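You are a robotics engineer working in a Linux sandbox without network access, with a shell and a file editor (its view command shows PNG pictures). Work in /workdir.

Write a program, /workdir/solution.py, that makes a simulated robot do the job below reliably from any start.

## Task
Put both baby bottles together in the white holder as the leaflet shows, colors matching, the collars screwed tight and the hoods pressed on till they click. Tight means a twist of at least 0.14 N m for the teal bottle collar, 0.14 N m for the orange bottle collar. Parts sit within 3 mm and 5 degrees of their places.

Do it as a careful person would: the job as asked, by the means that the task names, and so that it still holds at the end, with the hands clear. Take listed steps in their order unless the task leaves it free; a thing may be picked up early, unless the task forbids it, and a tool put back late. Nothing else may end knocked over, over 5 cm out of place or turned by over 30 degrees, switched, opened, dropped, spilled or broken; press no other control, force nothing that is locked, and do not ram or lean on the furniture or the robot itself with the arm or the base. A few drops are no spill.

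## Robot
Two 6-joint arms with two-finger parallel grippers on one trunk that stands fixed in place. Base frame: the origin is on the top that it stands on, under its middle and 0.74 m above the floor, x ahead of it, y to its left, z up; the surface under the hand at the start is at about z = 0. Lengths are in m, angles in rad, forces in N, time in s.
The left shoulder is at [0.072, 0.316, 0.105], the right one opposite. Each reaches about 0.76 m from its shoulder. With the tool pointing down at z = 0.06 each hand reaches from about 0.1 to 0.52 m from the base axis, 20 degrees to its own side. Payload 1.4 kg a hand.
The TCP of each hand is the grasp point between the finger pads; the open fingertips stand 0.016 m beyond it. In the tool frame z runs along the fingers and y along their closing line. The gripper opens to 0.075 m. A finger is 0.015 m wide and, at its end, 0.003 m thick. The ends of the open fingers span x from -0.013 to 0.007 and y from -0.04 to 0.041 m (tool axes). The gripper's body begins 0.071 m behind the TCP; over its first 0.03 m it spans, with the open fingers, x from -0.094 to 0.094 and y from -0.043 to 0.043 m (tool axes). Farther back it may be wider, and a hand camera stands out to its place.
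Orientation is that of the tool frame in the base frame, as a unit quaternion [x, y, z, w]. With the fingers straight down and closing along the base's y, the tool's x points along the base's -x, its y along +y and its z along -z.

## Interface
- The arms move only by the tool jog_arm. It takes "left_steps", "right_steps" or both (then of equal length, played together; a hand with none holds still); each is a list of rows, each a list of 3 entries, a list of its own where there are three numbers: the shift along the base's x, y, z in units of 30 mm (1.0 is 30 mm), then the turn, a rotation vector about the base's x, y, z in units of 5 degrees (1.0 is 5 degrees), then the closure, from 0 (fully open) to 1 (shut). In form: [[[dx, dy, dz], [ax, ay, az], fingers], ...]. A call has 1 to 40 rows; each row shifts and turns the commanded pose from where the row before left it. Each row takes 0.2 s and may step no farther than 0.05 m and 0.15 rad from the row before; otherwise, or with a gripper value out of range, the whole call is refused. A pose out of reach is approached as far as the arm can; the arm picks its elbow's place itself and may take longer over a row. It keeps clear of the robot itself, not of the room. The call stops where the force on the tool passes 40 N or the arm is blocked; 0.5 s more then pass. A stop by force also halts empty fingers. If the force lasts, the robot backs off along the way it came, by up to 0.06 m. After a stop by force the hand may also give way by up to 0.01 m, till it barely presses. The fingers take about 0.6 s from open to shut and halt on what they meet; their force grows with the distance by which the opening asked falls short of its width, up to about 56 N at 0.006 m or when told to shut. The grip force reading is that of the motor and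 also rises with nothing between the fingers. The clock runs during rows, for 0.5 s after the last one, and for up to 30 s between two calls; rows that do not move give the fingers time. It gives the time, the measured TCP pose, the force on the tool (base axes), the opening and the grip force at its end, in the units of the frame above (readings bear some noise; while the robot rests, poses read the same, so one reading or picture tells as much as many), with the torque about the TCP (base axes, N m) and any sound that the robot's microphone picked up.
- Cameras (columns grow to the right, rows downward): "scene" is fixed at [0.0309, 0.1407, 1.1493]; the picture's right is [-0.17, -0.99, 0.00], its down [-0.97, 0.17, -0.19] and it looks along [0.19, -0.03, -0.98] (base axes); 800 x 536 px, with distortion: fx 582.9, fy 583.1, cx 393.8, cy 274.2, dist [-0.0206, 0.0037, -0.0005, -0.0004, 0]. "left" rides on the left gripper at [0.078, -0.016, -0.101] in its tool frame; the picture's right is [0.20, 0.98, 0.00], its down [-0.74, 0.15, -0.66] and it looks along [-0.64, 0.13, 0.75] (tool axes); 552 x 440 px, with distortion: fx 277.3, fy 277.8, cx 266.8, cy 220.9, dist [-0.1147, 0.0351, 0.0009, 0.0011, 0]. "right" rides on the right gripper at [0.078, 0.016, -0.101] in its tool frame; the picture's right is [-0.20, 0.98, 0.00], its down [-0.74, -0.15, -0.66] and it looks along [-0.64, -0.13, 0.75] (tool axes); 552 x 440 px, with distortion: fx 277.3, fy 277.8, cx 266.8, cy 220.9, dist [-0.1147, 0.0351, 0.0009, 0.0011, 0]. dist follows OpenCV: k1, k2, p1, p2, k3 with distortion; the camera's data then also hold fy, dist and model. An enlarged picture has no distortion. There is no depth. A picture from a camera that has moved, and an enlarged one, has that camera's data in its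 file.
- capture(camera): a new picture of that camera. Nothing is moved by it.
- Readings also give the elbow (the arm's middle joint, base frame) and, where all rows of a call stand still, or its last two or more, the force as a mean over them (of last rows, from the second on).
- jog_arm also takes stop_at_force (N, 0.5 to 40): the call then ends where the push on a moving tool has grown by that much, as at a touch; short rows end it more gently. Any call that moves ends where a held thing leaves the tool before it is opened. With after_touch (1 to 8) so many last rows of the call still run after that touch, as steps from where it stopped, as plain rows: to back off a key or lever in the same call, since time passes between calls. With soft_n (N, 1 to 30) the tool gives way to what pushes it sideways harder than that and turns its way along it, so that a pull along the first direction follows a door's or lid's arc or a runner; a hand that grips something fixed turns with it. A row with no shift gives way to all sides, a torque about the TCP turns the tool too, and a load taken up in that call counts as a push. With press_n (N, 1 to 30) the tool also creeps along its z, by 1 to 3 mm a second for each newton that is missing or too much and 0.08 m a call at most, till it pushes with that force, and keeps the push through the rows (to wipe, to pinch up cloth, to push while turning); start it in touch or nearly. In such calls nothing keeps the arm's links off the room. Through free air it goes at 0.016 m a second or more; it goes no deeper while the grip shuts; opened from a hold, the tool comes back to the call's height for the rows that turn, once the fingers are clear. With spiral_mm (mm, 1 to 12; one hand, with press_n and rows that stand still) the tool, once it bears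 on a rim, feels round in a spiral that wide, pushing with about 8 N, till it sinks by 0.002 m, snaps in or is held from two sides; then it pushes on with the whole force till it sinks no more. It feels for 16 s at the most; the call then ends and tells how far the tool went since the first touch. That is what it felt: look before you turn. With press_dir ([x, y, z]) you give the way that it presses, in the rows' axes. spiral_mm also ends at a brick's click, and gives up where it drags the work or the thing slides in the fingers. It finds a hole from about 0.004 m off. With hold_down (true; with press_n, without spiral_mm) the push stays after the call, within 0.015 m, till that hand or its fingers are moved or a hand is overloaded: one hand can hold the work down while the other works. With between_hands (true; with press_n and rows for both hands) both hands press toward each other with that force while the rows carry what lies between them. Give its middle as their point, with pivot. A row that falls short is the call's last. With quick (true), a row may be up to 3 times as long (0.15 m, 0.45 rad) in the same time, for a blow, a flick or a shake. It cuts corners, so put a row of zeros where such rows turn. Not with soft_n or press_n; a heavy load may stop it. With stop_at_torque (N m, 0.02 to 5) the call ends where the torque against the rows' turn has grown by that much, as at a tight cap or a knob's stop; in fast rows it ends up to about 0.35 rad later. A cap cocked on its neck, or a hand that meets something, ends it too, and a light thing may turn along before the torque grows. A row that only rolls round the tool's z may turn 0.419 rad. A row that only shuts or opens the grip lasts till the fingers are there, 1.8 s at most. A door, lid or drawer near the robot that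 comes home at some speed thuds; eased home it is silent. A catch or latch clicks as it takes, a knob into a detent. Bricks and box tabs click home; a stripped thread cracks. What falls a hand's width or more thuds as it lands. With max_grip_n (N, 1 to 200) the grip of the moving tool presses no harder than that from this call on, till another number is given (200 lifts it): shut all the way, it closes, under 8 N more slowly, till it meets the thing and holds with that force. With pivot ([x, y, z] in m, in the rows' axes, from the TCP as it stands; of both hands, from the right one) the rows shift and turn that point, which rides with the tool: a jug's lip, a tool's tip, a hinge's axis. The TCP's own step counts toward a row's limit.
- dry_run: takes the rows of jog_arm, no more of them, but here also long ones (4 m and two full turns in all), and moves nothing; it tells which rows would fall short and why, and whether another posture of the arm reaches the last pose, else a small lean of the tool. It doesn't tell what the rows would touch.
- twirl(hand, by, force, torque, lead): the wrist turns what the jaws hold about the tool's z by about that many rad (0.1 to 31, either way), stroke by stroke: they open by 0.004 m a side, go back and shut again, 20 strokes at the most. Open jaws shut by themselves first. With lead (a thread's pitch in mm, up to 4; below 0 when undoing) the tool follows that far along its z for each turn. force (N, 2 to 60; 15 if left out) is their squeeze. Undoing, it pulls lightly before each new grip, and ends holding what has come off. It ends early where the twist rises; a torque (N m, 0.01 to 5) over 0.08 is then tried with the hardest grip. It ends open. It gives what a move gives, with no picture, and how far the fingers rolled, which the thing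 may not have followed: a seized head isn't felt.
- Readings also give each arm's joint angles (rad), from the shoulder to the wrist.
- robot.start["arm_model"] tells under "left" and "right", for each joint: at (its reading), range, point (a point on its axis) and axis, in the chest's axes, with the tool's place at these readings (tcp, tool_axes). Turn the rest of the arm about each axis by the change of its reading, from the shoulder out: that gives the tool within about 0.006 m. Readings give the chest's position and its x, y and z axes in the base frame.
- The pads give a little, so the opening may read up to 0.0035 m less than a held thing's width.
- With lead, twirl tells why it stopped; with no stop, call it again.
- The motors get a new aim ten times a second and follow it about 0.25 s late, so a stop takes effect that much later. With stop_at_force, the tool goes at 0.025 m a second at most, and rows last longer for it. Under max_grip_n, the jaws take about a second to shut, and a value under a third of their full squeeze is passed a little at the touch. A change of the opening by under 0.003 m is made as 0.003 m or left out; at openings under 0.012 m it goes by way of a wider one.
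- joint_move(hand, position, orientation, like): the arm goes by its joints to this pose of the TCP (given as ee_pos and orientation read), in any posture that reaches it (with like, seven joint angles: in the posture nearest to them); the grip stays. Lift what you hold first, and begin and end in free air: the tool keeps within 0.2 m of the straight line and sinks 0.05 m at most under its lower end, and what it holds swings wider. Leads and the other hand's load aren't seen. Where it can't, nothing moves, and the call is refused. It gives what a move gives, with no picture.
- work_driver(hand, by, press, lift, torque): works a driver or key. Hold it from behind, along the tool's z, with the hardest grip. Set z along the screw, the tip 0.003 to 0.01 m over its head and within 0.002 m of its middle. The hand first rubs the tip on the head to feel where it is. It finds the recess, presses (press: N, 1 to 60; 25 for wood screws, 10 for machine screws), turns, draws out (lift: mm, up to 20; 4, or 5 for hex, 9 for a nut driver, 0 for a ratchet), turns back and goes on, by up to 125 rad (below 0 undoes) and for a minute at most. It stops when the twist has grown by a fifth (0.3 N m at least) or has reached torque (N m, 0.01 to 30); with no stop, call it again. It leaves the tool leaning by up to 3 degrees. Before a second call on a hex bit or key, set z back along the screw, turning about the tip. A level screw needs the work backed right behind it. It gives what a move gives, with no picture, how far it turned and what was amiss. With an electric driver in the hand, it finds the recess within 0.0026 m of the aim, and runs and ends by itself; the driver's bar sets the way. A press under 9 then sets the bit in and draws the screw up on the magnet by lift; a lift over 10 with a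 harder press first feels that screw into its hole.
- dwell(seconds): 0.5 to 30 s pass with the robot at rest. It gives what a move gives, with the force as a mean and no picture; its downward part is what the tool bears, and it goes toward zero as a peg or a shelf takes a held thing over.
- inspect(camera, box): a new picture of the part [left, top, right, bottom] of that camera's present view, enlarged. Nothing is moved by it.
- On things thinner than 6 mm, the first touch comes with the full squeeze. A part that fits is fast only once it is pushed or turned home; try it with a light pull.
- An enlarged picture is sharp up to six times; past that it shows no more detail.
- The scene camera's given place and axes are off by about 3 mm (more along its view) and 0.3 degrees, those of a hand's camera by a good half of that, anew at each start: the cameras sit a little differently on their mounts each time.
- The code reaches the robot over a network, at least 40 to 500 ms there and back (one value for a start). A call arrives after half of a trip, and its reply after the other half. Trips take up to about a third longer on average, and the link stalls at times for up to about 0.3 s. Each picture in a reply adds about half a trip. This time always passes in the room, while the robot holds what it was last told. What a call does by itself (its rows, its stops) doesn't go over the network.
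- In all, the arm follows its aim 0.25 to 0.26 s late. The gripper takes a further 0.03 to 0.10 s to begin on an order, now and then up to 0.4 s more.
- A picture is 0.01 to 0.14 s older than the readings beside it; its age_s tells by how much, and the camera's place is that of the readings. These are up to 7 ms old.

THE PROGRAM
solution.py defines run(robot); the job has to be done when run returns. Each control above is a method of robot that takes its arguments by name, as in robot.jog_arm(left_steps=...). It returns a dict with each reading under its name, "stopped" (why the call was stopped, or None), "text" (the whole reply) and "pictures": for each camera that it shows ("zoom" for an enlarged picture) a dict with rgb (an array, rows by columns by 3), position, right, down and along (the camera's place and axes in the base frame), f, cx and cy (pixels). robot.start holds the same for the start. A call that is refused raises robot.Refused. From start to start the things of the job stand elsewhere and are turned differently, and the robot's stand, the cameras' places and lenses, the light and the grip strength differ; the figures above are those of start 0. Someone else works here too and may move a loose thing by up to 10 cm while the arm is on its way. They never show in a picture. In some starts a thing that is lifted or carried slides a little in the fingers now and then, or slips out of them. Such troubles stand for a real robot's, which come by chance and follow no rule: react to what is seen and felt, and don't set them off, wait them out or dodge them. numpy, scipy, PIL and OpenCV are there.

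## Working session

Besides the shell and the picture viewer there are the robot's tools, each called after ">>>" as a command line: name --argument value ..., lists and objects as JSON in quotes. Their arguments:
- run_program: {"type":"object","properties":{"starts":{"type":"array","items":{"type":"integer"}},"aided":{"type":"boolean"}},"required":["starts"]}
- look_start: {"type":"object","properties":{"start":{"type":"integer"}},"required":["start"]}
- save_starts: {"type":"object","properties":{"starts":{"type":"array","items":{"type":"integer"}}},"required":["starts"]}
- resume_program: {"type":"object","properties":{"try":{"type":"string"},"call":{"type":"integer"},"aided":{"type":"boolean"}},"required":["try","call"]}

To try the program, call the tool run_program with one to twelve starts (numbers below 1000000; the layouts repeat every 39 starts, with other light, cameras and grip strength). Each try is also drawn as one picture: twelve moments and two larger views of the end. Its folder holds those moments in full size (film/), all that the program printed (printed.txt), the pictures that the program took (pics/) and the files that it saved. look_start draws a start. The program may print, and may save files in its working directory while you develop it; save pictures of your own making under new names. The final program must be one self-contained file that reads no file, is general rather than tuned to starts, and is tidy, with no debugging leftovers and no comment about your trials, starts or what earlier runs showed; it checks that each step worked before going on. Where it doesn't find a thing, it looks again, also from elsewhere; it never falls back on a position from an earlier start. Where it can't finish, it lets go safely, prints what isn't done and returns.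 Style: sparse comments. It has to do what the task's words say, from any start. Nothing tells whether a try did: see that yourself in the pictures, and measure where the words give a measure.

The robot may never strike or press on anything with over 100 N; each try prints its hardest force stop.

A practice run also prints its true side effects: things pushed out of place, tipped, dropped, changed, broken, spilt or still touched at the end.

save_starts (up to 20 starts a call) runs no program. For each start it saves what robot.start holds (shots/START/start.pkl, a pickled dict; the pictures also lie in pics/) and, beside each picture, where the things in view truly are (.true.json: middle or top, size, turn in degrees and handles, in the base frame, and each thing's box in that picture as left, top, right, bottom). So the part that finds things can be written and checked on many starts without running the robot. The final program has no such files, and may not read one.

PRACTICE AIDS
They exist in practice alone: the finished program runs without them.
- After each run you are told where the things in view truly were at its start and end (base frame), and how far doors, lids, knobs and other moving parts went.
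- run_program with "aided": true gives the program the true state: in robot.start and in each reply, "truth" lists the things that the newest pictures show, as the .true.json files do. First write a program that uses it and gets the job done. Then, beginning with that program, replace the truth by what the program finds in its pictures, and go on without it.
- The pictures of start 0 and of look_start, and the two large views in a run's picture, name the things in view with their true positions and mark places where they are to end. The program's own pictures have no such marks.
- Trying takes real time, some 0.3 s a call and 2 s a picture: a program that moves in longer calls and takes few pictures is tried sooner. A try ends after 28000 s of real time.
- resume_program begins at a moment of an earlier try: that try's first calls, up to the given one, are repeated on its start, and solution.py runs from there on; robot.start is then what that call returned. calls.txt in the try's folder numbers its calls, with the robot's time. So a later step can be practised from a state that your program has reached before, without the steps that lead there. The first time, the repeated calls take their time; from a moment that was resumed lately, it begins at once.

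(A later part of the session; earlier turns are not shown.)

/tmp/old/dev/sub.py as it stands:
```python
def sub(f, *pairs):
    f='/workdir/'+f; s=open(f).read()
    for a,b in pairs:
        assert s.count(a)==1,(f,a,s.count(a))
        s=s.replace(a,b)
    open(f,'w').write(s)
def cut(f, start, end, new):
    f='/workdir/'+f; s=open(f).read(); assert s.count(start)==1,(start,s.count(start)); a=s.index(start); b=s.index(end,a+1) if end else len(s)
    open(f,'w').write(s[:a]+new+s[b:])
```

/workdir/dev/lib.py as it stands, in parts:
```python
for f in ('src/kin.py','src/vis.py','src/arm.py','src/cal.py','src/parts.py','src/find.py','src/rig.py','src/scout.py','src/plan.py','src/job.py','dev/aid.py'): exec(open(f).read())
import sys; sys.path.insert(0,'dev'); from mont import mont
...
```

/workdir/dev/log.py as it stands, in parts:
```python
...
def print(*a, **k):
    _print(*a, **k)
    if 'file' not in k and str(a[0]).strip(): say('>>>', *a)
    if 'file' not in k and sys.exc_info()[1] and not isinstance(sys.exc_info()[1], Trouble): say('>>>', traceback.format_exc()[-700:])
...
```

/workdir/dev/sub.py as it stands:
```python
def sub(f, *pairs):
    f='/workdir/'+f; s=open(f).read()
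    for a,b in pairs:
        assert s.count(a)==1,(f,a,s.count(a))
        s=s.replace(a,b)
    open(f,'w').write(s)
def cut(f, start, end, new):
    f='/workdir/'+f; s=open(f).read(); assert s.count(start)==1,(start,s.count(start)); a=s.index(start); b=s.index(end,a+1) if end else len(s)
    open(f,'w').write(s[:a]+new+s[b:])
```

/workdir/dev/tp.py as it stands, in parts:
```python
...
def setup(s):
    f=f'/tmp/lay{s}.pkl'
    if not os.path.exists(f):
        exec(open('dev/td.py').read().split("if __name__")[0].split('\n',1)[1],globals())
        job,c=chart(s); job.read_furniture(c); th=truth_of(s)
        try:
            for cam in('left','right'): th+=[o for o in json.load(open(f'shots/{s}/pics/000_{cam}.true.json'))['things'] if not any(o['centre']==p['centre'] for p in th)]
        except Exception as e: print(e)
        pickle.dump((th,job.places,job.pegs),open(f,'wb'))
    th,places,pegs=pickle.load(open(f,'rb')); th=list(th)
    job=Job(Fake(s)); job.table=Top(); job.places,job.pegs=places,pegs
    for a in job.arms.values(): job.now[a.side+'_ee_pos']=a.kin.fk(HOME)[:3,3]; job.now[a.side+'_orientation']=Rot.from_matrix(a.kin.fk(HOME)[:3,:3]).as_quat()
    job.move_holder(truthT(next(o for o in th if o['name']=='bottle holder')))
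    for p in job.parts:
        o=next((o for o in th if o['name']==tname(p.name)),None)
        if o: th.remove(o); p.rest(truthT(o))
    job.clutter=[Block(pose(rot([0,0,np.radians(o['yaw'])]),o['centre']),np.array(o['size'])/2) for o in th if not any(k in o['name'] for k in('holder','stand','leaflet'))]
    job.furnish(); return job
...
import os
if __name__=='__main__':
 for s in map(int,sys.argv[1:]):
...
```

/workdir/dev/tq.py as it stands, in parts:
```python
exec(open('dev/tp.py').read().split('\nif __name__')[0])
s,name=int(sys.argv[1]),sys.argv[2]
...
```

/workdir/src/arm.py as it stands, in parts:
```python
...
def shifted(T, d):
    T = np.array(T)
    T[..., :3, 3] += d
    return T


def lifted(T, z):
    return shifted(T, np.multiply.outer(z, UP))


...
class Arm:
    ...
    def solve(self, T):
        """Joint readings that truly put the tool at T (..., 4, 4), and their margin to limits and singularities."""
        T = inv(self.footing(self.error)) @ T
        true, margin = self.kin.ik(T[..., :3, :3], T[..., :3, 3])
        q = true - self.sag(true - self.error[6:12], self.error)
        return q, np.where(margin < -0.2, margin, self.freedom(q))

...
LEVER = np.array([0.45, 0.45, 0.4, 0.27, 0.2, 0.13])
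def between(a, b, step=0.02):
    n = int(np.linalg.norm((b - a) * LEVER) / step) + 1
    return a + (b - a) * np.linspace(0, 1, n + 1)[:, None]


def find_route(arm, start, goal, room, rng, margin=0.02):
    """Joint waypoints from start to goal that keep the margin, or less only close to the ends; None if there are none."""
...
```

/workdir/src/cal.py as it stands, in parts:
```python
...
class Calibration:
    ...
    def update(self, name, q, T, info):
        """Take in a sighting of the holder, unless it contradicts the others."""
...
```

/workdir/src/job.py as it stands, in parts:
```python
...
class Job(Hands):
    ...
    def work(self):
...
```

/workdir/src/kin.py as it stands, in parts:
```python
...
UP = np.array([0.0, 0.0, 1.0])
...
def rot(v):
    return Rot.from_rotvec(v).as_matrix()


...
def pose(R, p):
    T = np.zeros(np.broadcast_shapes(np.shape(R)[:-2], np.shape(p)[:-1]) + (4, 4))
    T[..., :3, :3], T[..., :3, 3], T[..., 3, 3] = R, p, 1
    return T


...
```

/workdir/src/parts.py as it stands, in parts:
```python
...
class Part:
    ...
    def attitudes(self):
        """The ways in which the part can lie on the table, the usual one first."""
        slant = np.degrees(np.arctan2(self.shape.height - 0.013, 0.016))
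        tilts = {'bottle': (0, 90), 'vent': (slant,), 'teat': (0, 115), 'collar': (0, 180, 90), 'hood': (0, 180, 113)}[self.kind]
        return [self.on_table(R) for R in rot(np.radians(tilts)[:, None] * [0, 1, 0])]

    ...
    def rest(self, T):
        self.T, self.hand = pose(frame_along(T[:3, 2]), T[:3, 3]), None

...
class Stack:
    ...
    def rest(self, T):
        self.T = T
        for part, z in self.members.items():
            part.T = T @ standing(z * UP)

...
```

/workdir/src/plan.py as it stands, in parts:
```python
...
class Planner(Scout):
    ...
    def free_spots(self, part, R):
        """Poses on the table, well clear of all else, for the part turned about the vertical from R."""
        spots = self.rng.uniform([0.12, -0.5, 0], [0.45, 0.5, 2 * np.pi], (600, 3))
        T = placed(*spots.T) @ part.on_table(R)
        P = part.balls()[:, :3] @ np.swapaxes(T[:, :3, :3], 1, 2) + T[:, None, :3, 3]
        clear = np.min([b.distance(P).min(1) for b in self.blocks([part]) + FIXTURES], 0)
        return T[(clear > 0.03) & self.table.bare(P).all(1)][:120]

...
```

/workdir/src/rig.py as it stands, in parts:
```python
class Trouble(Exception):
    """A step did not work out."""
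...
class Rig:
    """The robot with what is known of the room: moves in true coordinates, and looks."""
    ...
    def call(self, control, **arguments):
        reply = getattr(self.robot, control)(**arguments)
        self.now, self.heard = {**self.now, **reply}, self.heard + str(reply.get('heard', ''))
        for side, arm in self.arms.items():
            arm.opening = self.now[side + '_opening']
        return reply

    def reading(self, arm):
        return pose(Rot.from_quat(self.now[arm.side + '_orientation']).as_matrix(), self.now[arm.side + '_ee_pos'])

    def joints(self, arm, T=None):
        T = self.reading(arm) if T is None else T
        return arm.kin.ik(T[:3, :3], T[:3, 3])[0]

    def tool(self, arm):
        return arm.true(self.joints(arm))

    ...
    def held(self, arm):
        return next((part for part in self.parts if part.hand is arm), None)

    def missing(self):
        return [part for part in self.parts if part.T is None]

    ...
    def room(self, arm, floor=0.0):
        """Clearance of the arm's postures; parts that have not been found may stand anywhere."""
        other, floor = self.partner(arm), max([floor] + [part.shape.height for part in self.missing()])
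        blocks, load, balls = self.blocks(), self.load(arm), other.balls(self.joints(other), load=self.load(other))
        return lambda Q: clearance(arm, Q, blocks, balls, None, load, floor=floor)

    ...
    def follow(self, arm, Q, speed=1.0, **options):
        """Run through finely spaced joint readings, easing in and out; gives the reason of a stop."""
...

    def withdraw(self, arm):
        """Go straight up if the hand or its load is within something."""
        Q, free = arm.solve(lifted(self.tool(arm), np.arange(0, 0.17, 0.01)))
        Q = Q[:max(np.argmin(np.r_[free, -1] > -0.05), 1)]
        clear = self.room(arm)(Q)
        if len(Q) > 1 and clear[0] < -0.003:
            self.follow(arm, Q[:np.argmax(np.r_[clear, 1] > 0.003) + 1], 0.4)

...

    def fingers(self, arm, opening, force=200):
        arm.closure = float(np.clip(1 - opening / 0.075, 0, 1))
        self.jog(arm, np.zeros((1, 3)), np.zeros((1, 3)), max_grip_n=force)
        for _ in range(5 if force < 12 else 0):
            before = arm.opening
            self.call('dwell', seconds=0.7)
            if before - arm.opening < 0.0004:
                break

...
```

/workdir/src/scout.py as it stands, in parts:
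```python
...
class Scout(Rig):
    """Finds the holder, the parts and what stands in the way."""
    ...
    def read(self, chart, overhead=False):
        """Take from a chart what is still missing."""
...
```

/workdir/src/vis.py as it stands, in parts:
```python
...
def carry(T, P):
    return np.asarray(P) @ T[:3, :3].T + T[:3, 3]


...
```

>>> run_program --starts '[78,79,81,84,85,87,88,89,91]' --aided true

```text
start 78: the program ran to its end; ended at 40 s after 40 calls; force stops 0; side effects: none; picture: runs/029_start78/film.png
truly, at the start (base frame, m): bottle holder middle [0.385, 0.137, 0.016], turned -107.0 degrees; tall baby bottle middle [0.329, 0.425, 0.07], turned -85.0 degrees; long vent tube middle [0.214, 0.253, 0.013], turned -54.0 degrees; wide teat middle [0.504, 0.487, 0.019], turned 59.0 degrees; short baby bottle middle [0.224, 0.384, 0.045], turned 131.0 degrees; short vent tube middle [0.462, 0.589, 0.017], turned 135.0 degrees; wide teat middle [0.141, 0.14, 0.019], turned -16.0 degrees; teal bottle collar middle [0.219, 0.049, 0.01], turned 161.0 degrees; teal bottle hood middle [0.256, -0.176, 0.024], turned -146.0 degrees; orange bottle collar middle [0.241, -0.085, 0.01], turned -75.0 degrees; orange bottle hood middle [0.434, -0.045, 0.024], turned 85.0 degrees; pink button rim middle [0.315, -0.34, 0.012], turned -90.0 degrees; orange button rim middle [0.385, -0.41, 0.012], turned -90.0 degrees; red button rim middle [0.315, -0.41, 0.012], turned -90.0 degrees; blue button rim middle [0.245, -0.34, 0.012], turned -90.0 degrees; green button rim middle [0.385, -0.48, 0.012], turned -90.0 degrees
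truly, at the end (base frame, m): bottle holder middle [0.385, 0.137, 0.016], turned -107.0 degrees; tall baby bottle middle [0.329, 0.425, 0.07], turned -85.0 degrees; long vent tube middle [0.214, 0.253, 0.013], turned -54.0 degrees; wide teat middle [0.504, 0.487, 0.019], turned 59.0 degrees; short baby bottle middle [0.224, 0.384, 0.045], turned 131.0 degrees; short vent tube middle [0.462, 0.589, 0.017], turned 135.0 degrees; wide teat middle [0.141, 0.14, 0.019], turned -16.0 degrees; teal bottle collar middle [0.219, 0.049, 0.01], turned 161.0 degrees; teal bottle hood middle [0.256, -0.176, 0.024], turned -146.0 degrees; orange bottle collar middle [0.241, -0.085, 0.01], turned -75.0 degrees; orange bottle hood middle [0.434, -0.045, 0.024], turned 85.0 degrees; yellow button rim middle [0.245, -0.48, 0.012], turned -90.0 degrees; purple button rim middle [0.245, -0.41, 0.012], turned -90.0 degrees; teal button rim middle [0.315, -0.48, 0.012], turned -90.0 degrees; red button rim middle [0.315, -0.41, 0.012], turned -90.0 degrees; blue button rim middle [0.245, -0.34, 0.012], turned -90.0 degrees

start 79: the program ran to its end; ended at 39 s after 40 calls; force stops 0; side effects: none; picture: runs/029_start79/film.png
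truly, at the start (base frame, m): bottle holder middle [0.199, -0.144, 0.016], turned -103.0 degrees; tall baby bottle middle [0.227, 0.041, 0.07], turned 128.0 degrees; long vent tube middle [0.354, -0.06, 0.013], turned 106.0 degrees; wide teat middle [0.386, 0.183, 0.025], turned 120.0 degrees; short baby bottle middle [0.297, 0.201, 0.045], turned -23.0 degrees; short vent tube middle [0.209, 0.163, 0.013], turned -25.0 degrees; wide teat middle [0.141, 0.125, 0.019], turned 95.0 degrees; teal bottle collar middle [0.294, -0.494, 0.01], turned -135.0 degrees; teal bottle hood middle [0.184, -0.371, 0.024], turned 152.0 degrees; orange bottle collar middle [0.381, -0.261, 0.01], turned -153.0 degrees; orange bottle hood middle [0.28, -0.377, 0.024], turned -157.0 degrees; drying stand middle [0.415, 0.171, 0.023], turned -95.0 degrees; leaflet middle [0.596, -0.065, 0.133], turned -89.0 degrees; pink button rim middle [0.315, -0.64, 0.012], turned -90.0 degrees; blue button rim middle [0.245, -0.64, 0.012], turned -90.0 degrees
truly, at the end (base frame, m): bottle holder middle [0.199, -0.144, 0.016], turned -103.0 degrees; tall baby bottle middle [0.227, 0.041, 0.07], turned 128.0 degrees; long vent tube middle [0.354, -0.06, 0.013], turned 106.0 degrees; wide teat middle [0.386, 0.183, 0.025], turned 120.0 degrees; short baby bottle middle [0.297, 0.201, 0.045], turned -23.0 degrees; short vent tube middle [0.209, 0.163, 0.013], turned -25.0 degrees; wide teat middle [0.141, 0.125, 0.019], turned 95.0 degrees; teal bottle collar middle [0.294, -0.494, 0.01], turned -135.0 degrees; teal bottle hood middle [0.184, -0.371, 0.024], turned 152.0 degrees; orange bottle collar middle [0.381, -0.261, 0.01], turned -153.0 degrees; blue button rim middle [0.245, -0.64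, 0.012], turned -90.0 degrees; pink button rim middle [0.315, -0.64, 0.012], turned -90.0 degrees

start 81: the program ran to its end; ended at 25 s after 24 calls; force stops 0; side effects: none; picture: runs/029_start81/film.png
truly, at the start (base frame, m): bottle holder middle [0.22, -0.226, 0.016], turned -76.0 degrees; tall baby bottle middle [0.308, -0.009, 0.07], turned 55.0 degrees; long vent tube middle [0.536, 0.099, 0.013], turned 78.0 degrees; wide teat middle [0.436, 0.22, 0.019], turned -113.0 degrees; short baby bottle middle [0.208, 0.116, 0.045], turned 113.0 degrees; short vent tube middle [0.039, -0.116, 0.013], turned 15.0 degrees; wide teat middle [0.443, -0.214, 0.019], turned -96.0 degrees; teal bottle collar middle [0.33, -0.561, 0.01], turned -84.0 degrees; teal bottle hood middle [0.409, -0.394, 0.024], turned -11.0 degrees; orange bottle hood middle [0.278, -0.438, 0.024], turned -173.0 degrees; leaflet middle [0.598, -0.2, 0.133], turned -90.0 degrees; drying stand middle [0.41, 0.035, 0.023], turned -90.0 degrees
truly, at the end (base frame, m): bottle holder middle [0.22, -0.226, 0.016], turned -76.0 degrees; tall baby bottle middle [0.308, -0.009, 0.07], turned 55.0 degrees; long vent tube middle [0.536, 0.099, 0.013], turned 78.0 degrees; wide teat middle [0.436, 0.22, 0.019], turned -113.0 degrees; short baby bottle middle [0.208, 0.116, 0.045], turned 113.0 degrees; short vent tube middle [0.039, -0.116, 0.013], turned 15.0 degrees; wide teat middle [0.443, -0.214, 0.019], turned -96.0 degrees; teal bottle collar middle [0.33, -0.561, 0.01], turned -84.0 degrees; teal bottle hood middle [0.409, -0.394, 0.024], turned -11.0 degrees; orange bottle collar middle [0.165, -0.456, 0.01], turned -5.0 degrees; orange bottle hood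 middle [0.278, -0.438, 0.024], turned -173.0 degrees; blue button rim middle [0.245, -0.74, 0.012], turned -90.0 degrees; pink button rim middle [0.315, -0.74, 0.012], turned -90.0 degrees

start 84: the program ran to its end; ended at 37 s after 39 calls; force stops 0; side effects: none; picture: runs/029_start84/film.png
truly, at the start (base frame, m): bottle holder middle [0.213, -0.227, 0.016], turned -64.0 degrees; tall baby bottle middle [0.085, 0.143, 0.07], turned 21.0 degrees; long vent tube middle [0.302, 0.371, 0.013], turned 63.0 degrees; wide teat middle [0.526, 0.172, 0.019], turned 65.0 degrees; short baby bottle middle [0.31, 0.08, 0.045], turned 69.0 degrees; short vent tube middle [0.466, 0.037, 0.013], turned -64.0 degrees; wide teat middle [0.162, -0.003, 0.019], turned -62.0 degrees; teal bottle collar middle [0.401, -0.46, 0.01], turned -152.0 degrees; teal bottle hood middle [0.149, -0.447, 0.024], turned -7.0 degrees; orange bottle collar middle [0.362, -0.302, 0.01], turned -69.0 degrees; orange bottle hood middle [0.438, -0.146, 0.024], turned -136.0 degrees; drying stand middle [0.407, 0.124, 0.023], turned -89.0 degrees; leaflet middle [0.602, -0.109, 0.133], turned -88.0 degrees; pink button rim middle [0.315, -0.64, 0.012], turned -90.0 degrees; blue button rim middle [0.245, -0.64, 0.012], turned -90.0 degrees; orange button rim middle [0.385, -0.71, 0.012], turned -90.0 degrees
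truly, at the end (base frame, m): bottle holder middle [0.213, -0.227, 0.016], turned -64.0 degrees; tall baby bottle middle [0.085, 0.143, 0.07], turned 21.0 degrees; long vent tube middle [0.302, 0.371, 0.013], turned 63.0 degrees; wide teat middle [0.526, 0.172, 0.019], turned 65.0 degrees; short baby bottle middle [0.31, 0.08, 0.045], turned 69.0 degrees; short vent tube middle [0.466, 0.037, 0.013], turned -64.0 degrees; wide teat middle [0.162, -0.003, 0.019], turned -62.0 degrees; teal bottle collar middle [0.401, -0.46, 0.01], turned -152.0 degrees; orange bottle collar middle [0.362, -0.302, 0.01], turned -69.0 degrees; orange bottle hood middle [0.438, -0.146, 0.024], turned -136.0 degrees; blue button rim middle [0.245, -0.64, 0.012], turned -90.0 degrees; purple button rim middle [0.245, -0.71, 0.012], turned -90.0 degrees; red button rim middle [0.315, -0.71, 0.012], turned -90.0 degrees

start 85: the program ran to its end; ended at 27 s after 24 calls; force stops 0; side effects: none; picture: runs/029_start85/film.png
truly, at the start (base frame, m): bottle holder middle [0.217, 0.299, 0.016], turned -122.0 degrees; tall baby bottle middle [0.325, 0.535, 0.07], turned 76.0 degrees; long vent tube middle [0.221, 0.538, 0.013], turned -36.0 degrees; wide teat middle [0.385, 0.187, 0.019], turned 145.0 degrees; short baby bottle middle [0.412, 0.307, 0.045], turned 156.0 degrees; short vent tube middle [0.109, 0.665, 0.013], turned 179.0 degrees; wide teat middle [0.356, 0.09, 0.019], turned 81.0 degrees; teal bottle collar middle [0.174, -0.001, 0.01], turned -79.0 degrees; teal bottle hood middle [0.422, -0.043, 0.024], turned 149.0 degrees; orange bottle collar middle [0.233, 0.096, 0.01], turned 32.0 degrees; orange bottle hood middle [0.434, 0.084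, 0.024], turned 88.0 degrees; orange button rim middle [0.385, -0.31, 0.012], turned -90.0 degrees; green button rim middle [0.385, -0.38, 0.012], turned -90.0 degrees; red button rim middle [0.315, -0.31, 0.012], turned -90.0 degrees; pink button rim middle [0.315, -0.24, 0.012], turned -90.0 degrees; teal button rim middle [0.315, -0.38, 0.012], turned -90.0 degrees
truly, at the end (base frame, m): bottle holder middle [0.217, 0.299, 0.016], turned -122.0 degrees; tall baby bottle middle [0.325, 0.535, 0.07], turned 76.0 degrees; wide teat middle [0.385, 0.187, 0.019], turned 145.0 degrees; short baby bottle middle [0.412, 0.307, 0.045], turned 156.0 degrees; short vent tube middle [0.109, 0.665, 0.013], turned 179.0 degrees; wide teat middle [0.356, 0.09, 0.019], turned 81.0 degrees; teal bottle collar middle [0.174, -0.001, 0.01], turned -79.0 degrees; teal bottle hood middle [0.422, -0.043, 0.024], turned 149.0 degrees; orange bottle collar middle [0.233, 0.096, 0.01], turned 32.0 degrees; orange bottle hood middle [0.434, 0.084, 0.024], turned 88.0 degrees; yellow button rim middle [0.245, -0.38, 0.012], turned -90.0 degrees; teal button rim middle [0.315, -0.38, 0.012], turned -90.0 degrees; purple button rim middle [0.245, -0.31, 0.012], turned -90.0 degrees; red button rim middle [0.315, -0.31, 0.012], turned -90.0 degrees; green button rim middle [0.385, -0.38, 0.012], turned -90.0 degrees; drying stand middle [0.41, 0.535, 0.023], turned -90.0 degrees

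start 87: the program ran to its end; ended at 37 s after 40 calls; force stops 0; side effects: none; picture: runs/029_start87/film.png
truly, at the start (base frame, m): bottle holder middle [0.302, 0.184, 0.016], turned -93.0 degrees; tall baby bottle middle [0.197, 0.336, 0.07], turned -2.0 degrees; long vent tube middle [0.324, 0.408, 0.013], turned -177.0 degrees; wide teat middle [0.511, 0.429, 0.019], turned 39.0 degrees; short baby bottle middle [0.419, 0.17, 0.045], turned 85.0 degrees; short vent tube middle [0.135, 0.472, 0.013], turned 18.0 degrees; wide teat middle [0.433, 0.079, 0.019], turned -109.0 degrees; teal bottle collar middle [0.333, -0.026, 0.01], turned 32.0 degrees; teal bottle hood middle [0.206, -0.042, 0.024], turned -127.0 degrees; orange bottle collar middle [0.197, 0.121, 0.01], turned -13.0 degrees; orange bottle hood middle [0.492, -0.192, 0.024], turned -112.0 degrees; pink button rim middle [0.315, -0.34, 0.012], turned -90.0 degrees; orange button rim middle [0.385, -0.41, 0.012], turned -90.0 degrees; red button rim middle [0.315, -0.41, 0.012], turned -90.0 degrees; green button rim middle [0.385, -0.48, 0.012], turned -90.0 degrees; teal button rim middle [0.315, -0.48, 0.012], turned -90.0 degrees
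truly, at the end (base frame, m): bottle holder middle [0.302, 0.184, 0.016], turned -93.0 degrees; tall baby bottle middle [0.197, 0.336, 0.07], turned -2.0 degrees; long vent tube middle [0.324, 0.408, 0.013], turned -177.0 degrees; wide teat middle [0.511, 0.429, 0.019], turned 39.0 degrees; short baby bottle middle [0.419, 0.17, 0.045], turned 85.0 degrees; short vent tube middle [0.135, 0.472, 0.013], turned 18.0 degrees; wide teat middle [0.433, 0.079, 0.019], turned -109.0 degrees; teal bottle collar middle [0.333, -0.026, 0.01], turned 32.0 degrees; teal bottle hood middle [0.206, -0.042, 0.024], turned -127.0 degrees; orange bottle collar middle [0.197, 0.121, 0.01], turned -13.0 degrees; orange bottle hood middle [0.492, -0.192, 0.024], turned -112.0 degrees; yellow button rim middle [0.245, -0.48, 0.012], turned -90.0 degrees; purple button rim middle [0.245, -0.41, 0.012], turned -90.0 degrees; teal button rim middle [0.315, -0.48, 0.012], turned -90.0 degrees; red button rim middle [0.315, -0.41, 0.012], turned -90.0 degrees; blue button rim middle [0.245, -0.34, 0.012], turned -90.0 degrees

start 88: the program ran to its end; ended at 70 s after 60 calls; force stops 0; side effects: none; picture: runs/029_start88/film.png
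truly, at the start (base frame, m): bottle holder middle [0.23, 0.21, 0.016], turned 4.0 degrees; tall baby bottle middle [0.195, 0.316, 0.07], turned 89.0 degrees; long vent tube middle [0.148, 0.635, 0.013], turned -57.0 degrees; wide teat middle [0.158, 0.434, 0.019], turned -164.0 degrees; short baby bottle middle [0.33, 0.409, 0.045], turned 94.0 degrees; short vent tube middle [0.309, 0.587, 0.013], turned -171.0 degrees; wide teat middle [0.426, 0.243, 0.019], turned 149.0 degrees; teal bottle collar middle [0.31, 0.094, 0.01], turned 172.0 degrees; teal bottle hood middle [0.395, 0.157, 0.024], turned -12.0 degrees; orange bottle collar middle [0.179, 0.072, 0.01], turned 138.0 degrees; pink button rim middle [0.315, -0.34, 0.012], turned -90.0 degrees; orange button rim middle [0.385, -0.41, 0.012], turned -90.0 degrees; drying stand middle [0.41, 0.435, 0.023], turned -90.0 degrees; red button rim middle [0.315, -0.41, 0.012], turned -90.0 degrees; blue button rim middle [0.245, -0.34, 0.012], turned -90.0 degrees; leaflet middle [0.605, 0.216, 0.133], turned -90.0 degrees
truly, at the end (base frame, m): bottle holder middle [0.23, 0.21, 0.016], turned 4.0 degrees; tall baby bottle middle [0.195, 0.316, 0.07], turned 89.0 degrees; long vent tube middle [0.148, 0.635, 0.013], turned -57.0 degrees; wide teat middle [0.158, 0.434, 0.019], turned -164.0 degrees; short baby bottle middle [0.33, 0.409, 0.045], turned 94.0 degrees; short vent tube middle [0.309, 0.587, 0.013], turned -171.0 degrees; wide teat middle [0.426, 0.243, 0.019], turned 149.0 degrees; teal bottle collar middle [0.31, 0.094, 0.01], turned 172.0 degrees; teal bottle hood middle [0.395, 0.157, 0.024], turned -12.0 degrees; orange bottle collar middle [0.179, 0.072, 0.01], turned 138.0 degrees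; orange bottle hood middle [0.343, -0.064, 0.024], turned 35.0 degrees; yellow button rim middle [0.245, -0.48, 0.012], turned -90.0 degrees; purple button rim middle [0.245, -0.41, 0.012], turned -90.0 degrees; teal button rim middle [0.315, -0.48, 0.012], turned -90.0 degrees; red button rim middle [0.315, -0.41, 0.012], turned -90.0 degrees; blue button rim middle [0.245, -0.34, 0.012], turned -90.0 degrees

start 89: the program ran to its end; ended at 27 s after 24 calls; force stops 0; side effects: none; picture: runs/029_start89/film.png
truly, at the start (base frame, m): bottle holder middle [0.234, 0.12, 0.016], turned 96.0 degrees; tall baby bottle middle [0.195, 0.372, 0.027], turned 170.0 degrees; long vent tube middle [0.403, 0.322, 0.015], turned 137.0 degrees; wide teat middle [0.435, -0.055, 0.019], turned 3.0 degrees; short baby bottle middle [0.528, 0.333, 0.045], turned 81.0 degrees; short vent tube middle [0.261, 0.493, 0.013], turned -39.0 degrees; wide teat middle [0.297, 0.385, 0.019], turned -168.0 degrees; teal bottle collar middle [0.154, -0.323, 0.01], turned 86.0 degrees; teal bottle hood middle [0.143, -0.13, 0.024], turned -34.0 degrees; orange bottle collar middle [0.316, -0.154, 0.01], turned 85.0 degrees; orange bottle hood middle [0.387, -0.294, 0.024], turned 143.0 degrees; pink button rim middle [0.315, -0.49, 0.012], turned -90.0 degrees; blue button rim middle [0.245, -0.49, 0.012], turned -90.0 degrees; orange button rim middle [0.385, -0.56, 0.012], turned -90.0 degrees; purple button rim middle [0.245, -0.56, 0.012], turned -90.0 degrees; green button rim middle [0.385, -0.63, 0.012], turned -90.0 degrees
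truly, at the end (base frame, m): bottle holder middle [0.234, 0.12, 0.016], turned 96.0 degrees; tall baby bottle middle [0.195, 0.372, 0.027], turned 170.0 degrees; long vent tube middle [0.403, 0.322, 0.015], turned 137.0 degrees; wide teat middle [0.435, -0.055, 0.019], turned 3.0 degrees; short baby bottle middle [0.528, 0.333, 0.045], turned 81.0 degrees; short vent tube middle [0.261, 0.493, 0.013], turned -39.0 degrees; wide teat middle [0.297, 0.385, 0.019], turned -168.0 degrees; teal bottle collar middle [0.154, -0.323, 0.01], turned 86.0 degrees; teal bottle hood middle [0.143, -0.13, 0.024], turned -34.0 degrees; orange bottle collar middle [0.316, -0.154, 0.01], turned 85.0 degrees; orange bottle hood middle [0.387, -0.294, 0.024], turned 143.0 degrees; blue button rim middle [0.245, -0.49, 0.012], turned -90.0 degrees; pink button rim middle [0.315, -0.49, 0.012], turned -90.0 degrees; purple button rim middle [0.245, -0.56, 0.012], turned -90.0 degrees; red button rim middle [0.315, -0.56, 0.012], turned -90.0 degrees; orange button rim middle [0.385, -0.56, 0.012], turned -90.0 degrees

start 91: the program ran to its end; ended at 37 s after 40 calls; force stops 0; side effects: none; picture: runs/029_start91/film.png
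truly, at the start (base frame, m): bottle holder middle [0.255, -0.099, 0.016], turned -90.0 degrees; tall baby bottle middle [0.204, 0.341, 0.07], turned -60.0 degrees; long vent tube middle [0.131, 0.04, 0.013], turned -159.0 degrees; wide teat middle [0.494, 0.2, 0.019], turned -180.0 degrees; short baby bottle middle [0.317, 0.078, 0.045], turned -52.0 degrees; short vent tube middle [0.172, 0.211, 0.013], turned 99.0 degrees; wide teat middle [0.369, -0.186, 0.019], turned 99.0 degrees; teal bottle collar middle [0.308, -0.365, 0.01], turned 13.0 degrees; teal bottle hood middle [0.172, -0.496, 0.024], turned 93.0 degrees; orange bottle collar middle [0.205, -0.344, 0.01], turned -164.0 degrees; orange bottle hood middle [0.395, -0.376, 0.024], turned 2.0 degrees; drying stand middle [0.41, 0.135, 0.023], turned -90.0 degrees; leaflet middle [0.577, -0.077, 0.133], turned -90.0 degrees; pink button rim middle [0.315, -0.64, 0.012], turned -90.0 degrees; blue button rim middle [0.245, -0.64, 0.012], turned -90.0 degrees; orange button rim middle [0.385, -0.71, 0.012], turned -90.0 degrees
truly, at the end (base frame, m): bottle holder middle [0.255, -0.099, 0.016], turned -90.0 degrees; tall baby bottle middle [0.204, 0.341, 0.07], turned -60.0 degrees; long vent tube middle [0.131, 0.04, 0.013], turned -159.0 degrees; wide teat middle [0.494, 0.2, 0.019], turned -180.0 degrees; short baby bottle middle [0.317, 0.078, 0.045], turned -52.0 degrees; short vent tube middle [0.172, 0.211, 0.013], turned 99.0 degrees; wide teat middle [0.369, -0.186, 0.019], turned 99.0 degrees; teal bottle collar middle [0.308, -0.365, 0.01], turned 13.0 degrees; teal bottle hood middle [0.172, -0.496, 0.024], turned 93.0 degrees; orange bottle collar middle [0.205, -0.344, 0.01], turned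 -164.0 degrees; orange bottle hood middle [0.395, -0.376, 0.024], turned 2.0 degrees; red button rim middle [0.315, -0.71, 0.012], turned -90.0 degrees; orange button rim middle [0.385, -0.71, 0.012], turned -90.0 degrees
```

```bash
cd /workdir; grep -m12 -A12 '>>>' runs/029_start81/trace.txt | head -30
```

```text
   4    8 >>> Trouble: non-broadcastable output operand with shape (3,) doesn't match the broadcast shape (17,3)
   4    8 >>> .park(arm)
    ~~~~~~~~~^^^^^
  File "solution.py", line 1358, in park
    self.travel(arm, np.r_[swing, HOME[1:]])
    ~~~~~~~~~~~^^^^^^^^^^^^^^^^^^^^^^^^^^^^^
  File "solution.py", line 1186, in travel
    self.withdraw(arm)
    ~~~~~~~~~~~~~^^^^^
  File "solution.py", line 1176, in withdraw
    Q, free = arm.solve(lifted(self.tool(arm), np.arange(0, 0.17, 0.01)))
                        ~~~~~~^^^^^^^^^^^^^^^^^^^^^^^^^^^^^^^^^^^^^^^^^^
  File "solution.py", line 393, in lifted
    return shifted(T, np.multiply.outer(z, UP))
--
   6   10 >>> Trouble: non-broadcastable output operand with shape (3,) doesn't match the broadcast shape (17,3)
   6   10 >>> .park(arm)
    ~~~~~~~~~^^^^^
  File "solution.py", line 1358, in park
    self.travel(arm, np.r_[swing, HOME[1:]])
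    ~~~~~~~~~~~^^^^^^^^^^^^^^^^^^^^^^^^^^^^^
  File "solution.py", line 1186, in travel
    self.withdraw(arm)
    ~~~~~~~~~~~~~^^^^^
  File "solution.py", line 1176, in withdraw
    Q, free = arm.solve(lifted(self.tool(arm), np.arange(0, 0.17, 0.01)))
                        ~~~~~~^^^^^^^^^^^^^^^^^^^^^^^^^^^^^^^^^^^^^^^^^^
  File "solution.py", line 393, in lifted
    return shifted(T, np.multiply.outer(z, UP))
--
```

```bash
cd /workdir && python - <<'E'
exec(open('dev/sub.py').read())
sub('src/arm.py',('''    T = np.array(T)
    T[..., :3, 3] += d
    return T
''','''    return pose(T[..., :3, :3], T[..., :3, 3] + d)
'''))
E
grep -n "^def pose" -A8 src/kin.py
cat > dev/sim.py <<'E'
"""Kinematic smoke test with perfect sight: python dev/sim.py layouts..."""
exec(open('dev/tp.py').read().split('\nif __name__')[0])
import traceback
class Bot:
    def __init__(s,job): s.job=job; s.T={k:job.reading(a) for k,a in job.arms.items()}; s.open={k:.075 for k in s.T}; s.t=0; s.calls=0; s.grip=None
    def reply(s,**k):
        s.calls+=1; out=dict(stopped=None,t=s.t,**k)
        for a,T in s.T.items():
            tq=0.05+0.4*any(st.turned>12.5 and list(st.members)[-1].kind=='collar' and list(st.members)[-1] not in st.fast for st in s.job.stacks)
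            out.update({a+'_ee_pos':T[:3,3].copy(),a+'_orientation':Rot.from_matrix(T[:3,:3]).as_quat(),a+'_opening':s.open[a],a+'_force':np.zeros(3),a+'_torque':np.array([0,0,tq])})
        return out
    def dwell(s,seconds): s.t+=seconds; return s.reply()
    def jog_arm(s,**k):
        for a in s.T:
            rows=k.get(a+'_steps',[]); assert len(rows)<=40
            for d,r,c in rows:
                d,r=np.array(d)*.03,np.radians(np.array(r)*5); assert np.linalg.norm(d)<=.05 and np.linalg.norm(r)<=.15 and 0<=c<=1
                s.T[a]=pose(rot(r)@s.T[a][:3,:3],s.T[a][:3,3]+d); s.t+=.2
                if c<1: s.open[a]=.075*(1-c)
                elif not s.job.held(s.job.arms[a]):
                    p=min([p for p in s.job.parts if p.T is not None and p.hand is None],key=lambda p:np.linalg.norm(carry(p.T,p.level*UP)-s.job.tool(s.job.arms[a])[:3,3]))
                    s.open[a]=p.width-.002
        s.t+=.5
        return s.reply(heard='snap')
class V: name='x'
def picture(self,camera,box=None): self.robot.calls+=1; return V()
Rig.picture=picture; Rig.see=lambda *a:True; Rig.see_holder=lambda *a:True; Scout.check_table=lambda s:True
Scout.overview=lambda s:None
def pr(*a):
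    e=sys.exc_info()[1]; LOG.append(' '.join(map(str,a))+('' if e is None or isinstance(e,Trouble) else traceback.format_exc()[-600:]))
if __name__=='__main__':
  for n in map(int,sys.argv[1:]):
    job=setup(n); t0=time.time(); job.robot=Bot(job); job.calibrated=job.risen=True; job.PATIENCE=3; LOG=[]
    for p in job.missing(): p.rest(job.free_spots(p,p.attitudes()[0][:3,:3])[0])
    _p=print; print=pr; job.work(); print=_p
    print(n,job.robot.calls,'calls %.0fs cpu %.0fs'%(job.robot.t,time.time()-t0),' | '.join(LOG),flush=True)
E
export OMP_NUM_THREADS=1; (timeout 500 python dev/sim.py 0 3 19 > /tmp/a.txt 2>&1 & timeout 500 python dev/sim.py 11 18 28 >/tmp/b.txt 2>&1; wait); cat /tmp/a.txt /tmp/b.txt | cut -c1-900
```

```text
21:def pose(R, p):
22-    T = np.zeros(np.broadcast_shapes(np.shape(R)[:-2], np.shape(p)[:-1]) + (4, 4))
23-    T[..., :3, :3], T[..., :3, 3], T[..., 3, 3] = R, p, 1
24-    return T
25-
26-
27-def inv(T):
28-    return pose(T[:3, :3].T, -T[:3, :3].T @ T[:3, 3])
29-
0 256 calls 340s cpu 5s Trouble: missed the orange collar | Trouble: missed the orange collar | Trouble: missed the orange collar | Not done: the orange hood is not on the orange side; the orange collar is not fast; the teal collar is not on the teal side; the teal hood is not on the teal side
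3 284 calls 348s cpu 11s Trouble: missed the orange collar | Trouble: missed the orange collar | Trouble: missed the orange collar | Not done: the orange hood is not on the orange side; the orange collar is not fast; the teal collar is not on the teal side; the teal hood is not on the teal side
19 255 calls 327s cpu 10s Trouble: missed the orange collar | Trouble: missed the orange collar | Trouble: missed the orange collar | Not done: the orange hood is not on the orange side; the orange collar is not fast; the teal collar is not on the teal side; the teal hood is not on the teal side
11 265 calls 330s cpu 11s Trouble: missed the orange collar | Trouble: missed the orange collar | Trouble: no free way | Not done: the orange hood is not on the orange side; the orange collar is not fast; the teal collar is not on the teal side; the teal hood is not on the teal side
18 227 calls 310s cpu 5s Trouble: missed the teal collar | Trouble: missed the teal collar | Trouble: missed the teal collar | Not done: the orange collar is not on the orange side; the orange hood is not on the orange side; the teal hood is not on the teal side; the teal collar is not fast
28 254 calls 333s cpu 9s Trouble: missed the orange collar | Trouble: missed the orange collar | Trouble: missed the orange collar | Not done: the orange hood is not on the orange side; the orange collar is not fast; the teal collar is not on the teal side; the teal hood is not on the teal side
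```

```bash
cd /workdir && python - <<'E'
exec(open('dev/sub.py').read())
sub('dev/sim.py',("key=lambda p:np.linalg.norm(carry(p.T,p.level*UP)-s.job.tool(s.job.arms[a])[:3,3]))","key=lambda p:np.linalg.norm(carry(p.T,p.level*UP)-s.job.tool(s.job.arms[a])[:3,3])-p.width)"),
("('' if e is None or isinstance(e,Trouble) else","('' if e is None else ' @'+'<'.join(f.name for f in traceback.extract_tb(e.__traceback__)[:0:-1]) if isinstance(e,Trouble) else"))
E
cat > simall <<'E'
#!/bin/sh
export OMP_NUM_THREADS=1; cd /workdir; (python dev/sim.py $(seq 0 2 38) > /tmp/a.txt 2>&1 & python dev/sim.py $(seq 1 2 38) > /tmp/b.txt 2>&1; wait); sort -n /tmp/a.txt /tmp/b.txt | grep -v 'cpu [0-9]*s Both' | cut -c1-600; cat /tmp/a.txt /tmp/b.txt | grep -c Both
E
chmod +x simall; time ./simall
```

```text
39
real	3m8.273s
user	6m2.284s
sys	0m0.608s
```

```bash
cd /workdir && python - <<'E'
exec(open('dev/sub.py').read())
cut('src/rig.py','    def withdraw(self','    def fingers(self','''    def withdraw(self, arm, need):
        """Go straight up if the hand or its load has less room than that."""
        Q, free = arm.solve(lifted(self.tool(arm), np.arange(0, 0.17, 0.01)))
        Q = Q[:max(np.argmin(np.r_[free, -1] > -0.05), 1)]
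        clear = self.room(arm)(Q)
        if clear[0] < min(need, clear.max()):
            self.follow(arm, Q[:np.argmax(np.minimum(clear, need + 0.006)) + 1], 0.4)

    def travel(self, arm, goal, margin=0.025, speed=1.0, floor=0.0):
        need = -0.003
        for _ in range(3):
            if np.abs(self.joints(arm) - goal).max() < 0.01:
                return
            self.withdraw(arm, need)
            path = find_route(arm, self.joints(arm), goal, self.room(arm, floor), self.rng, margin)
            if path is None:
                need, margin = 0.015, 0.7 * margin
                continue
            Q = np.vstack([between(a, b, 0.01) for a, b in zip(path, path[1:])])
            if stopped := self.follow(arm, Q, speed):
                raise Trouble(f'stopped on the way ({stopped})')
            if np.linalg.norm((self.joints(arm) - goal) * LEVER) < 0.015:
                return
        raise Trouble('the arm does not get there')

''')
E
export OMP_NUM_THREADS=1; python dev/sim.py 11 && ./mk dev/log.py
```

```text
11 425 calls 594s cpu 12s Both bottles are together.
```

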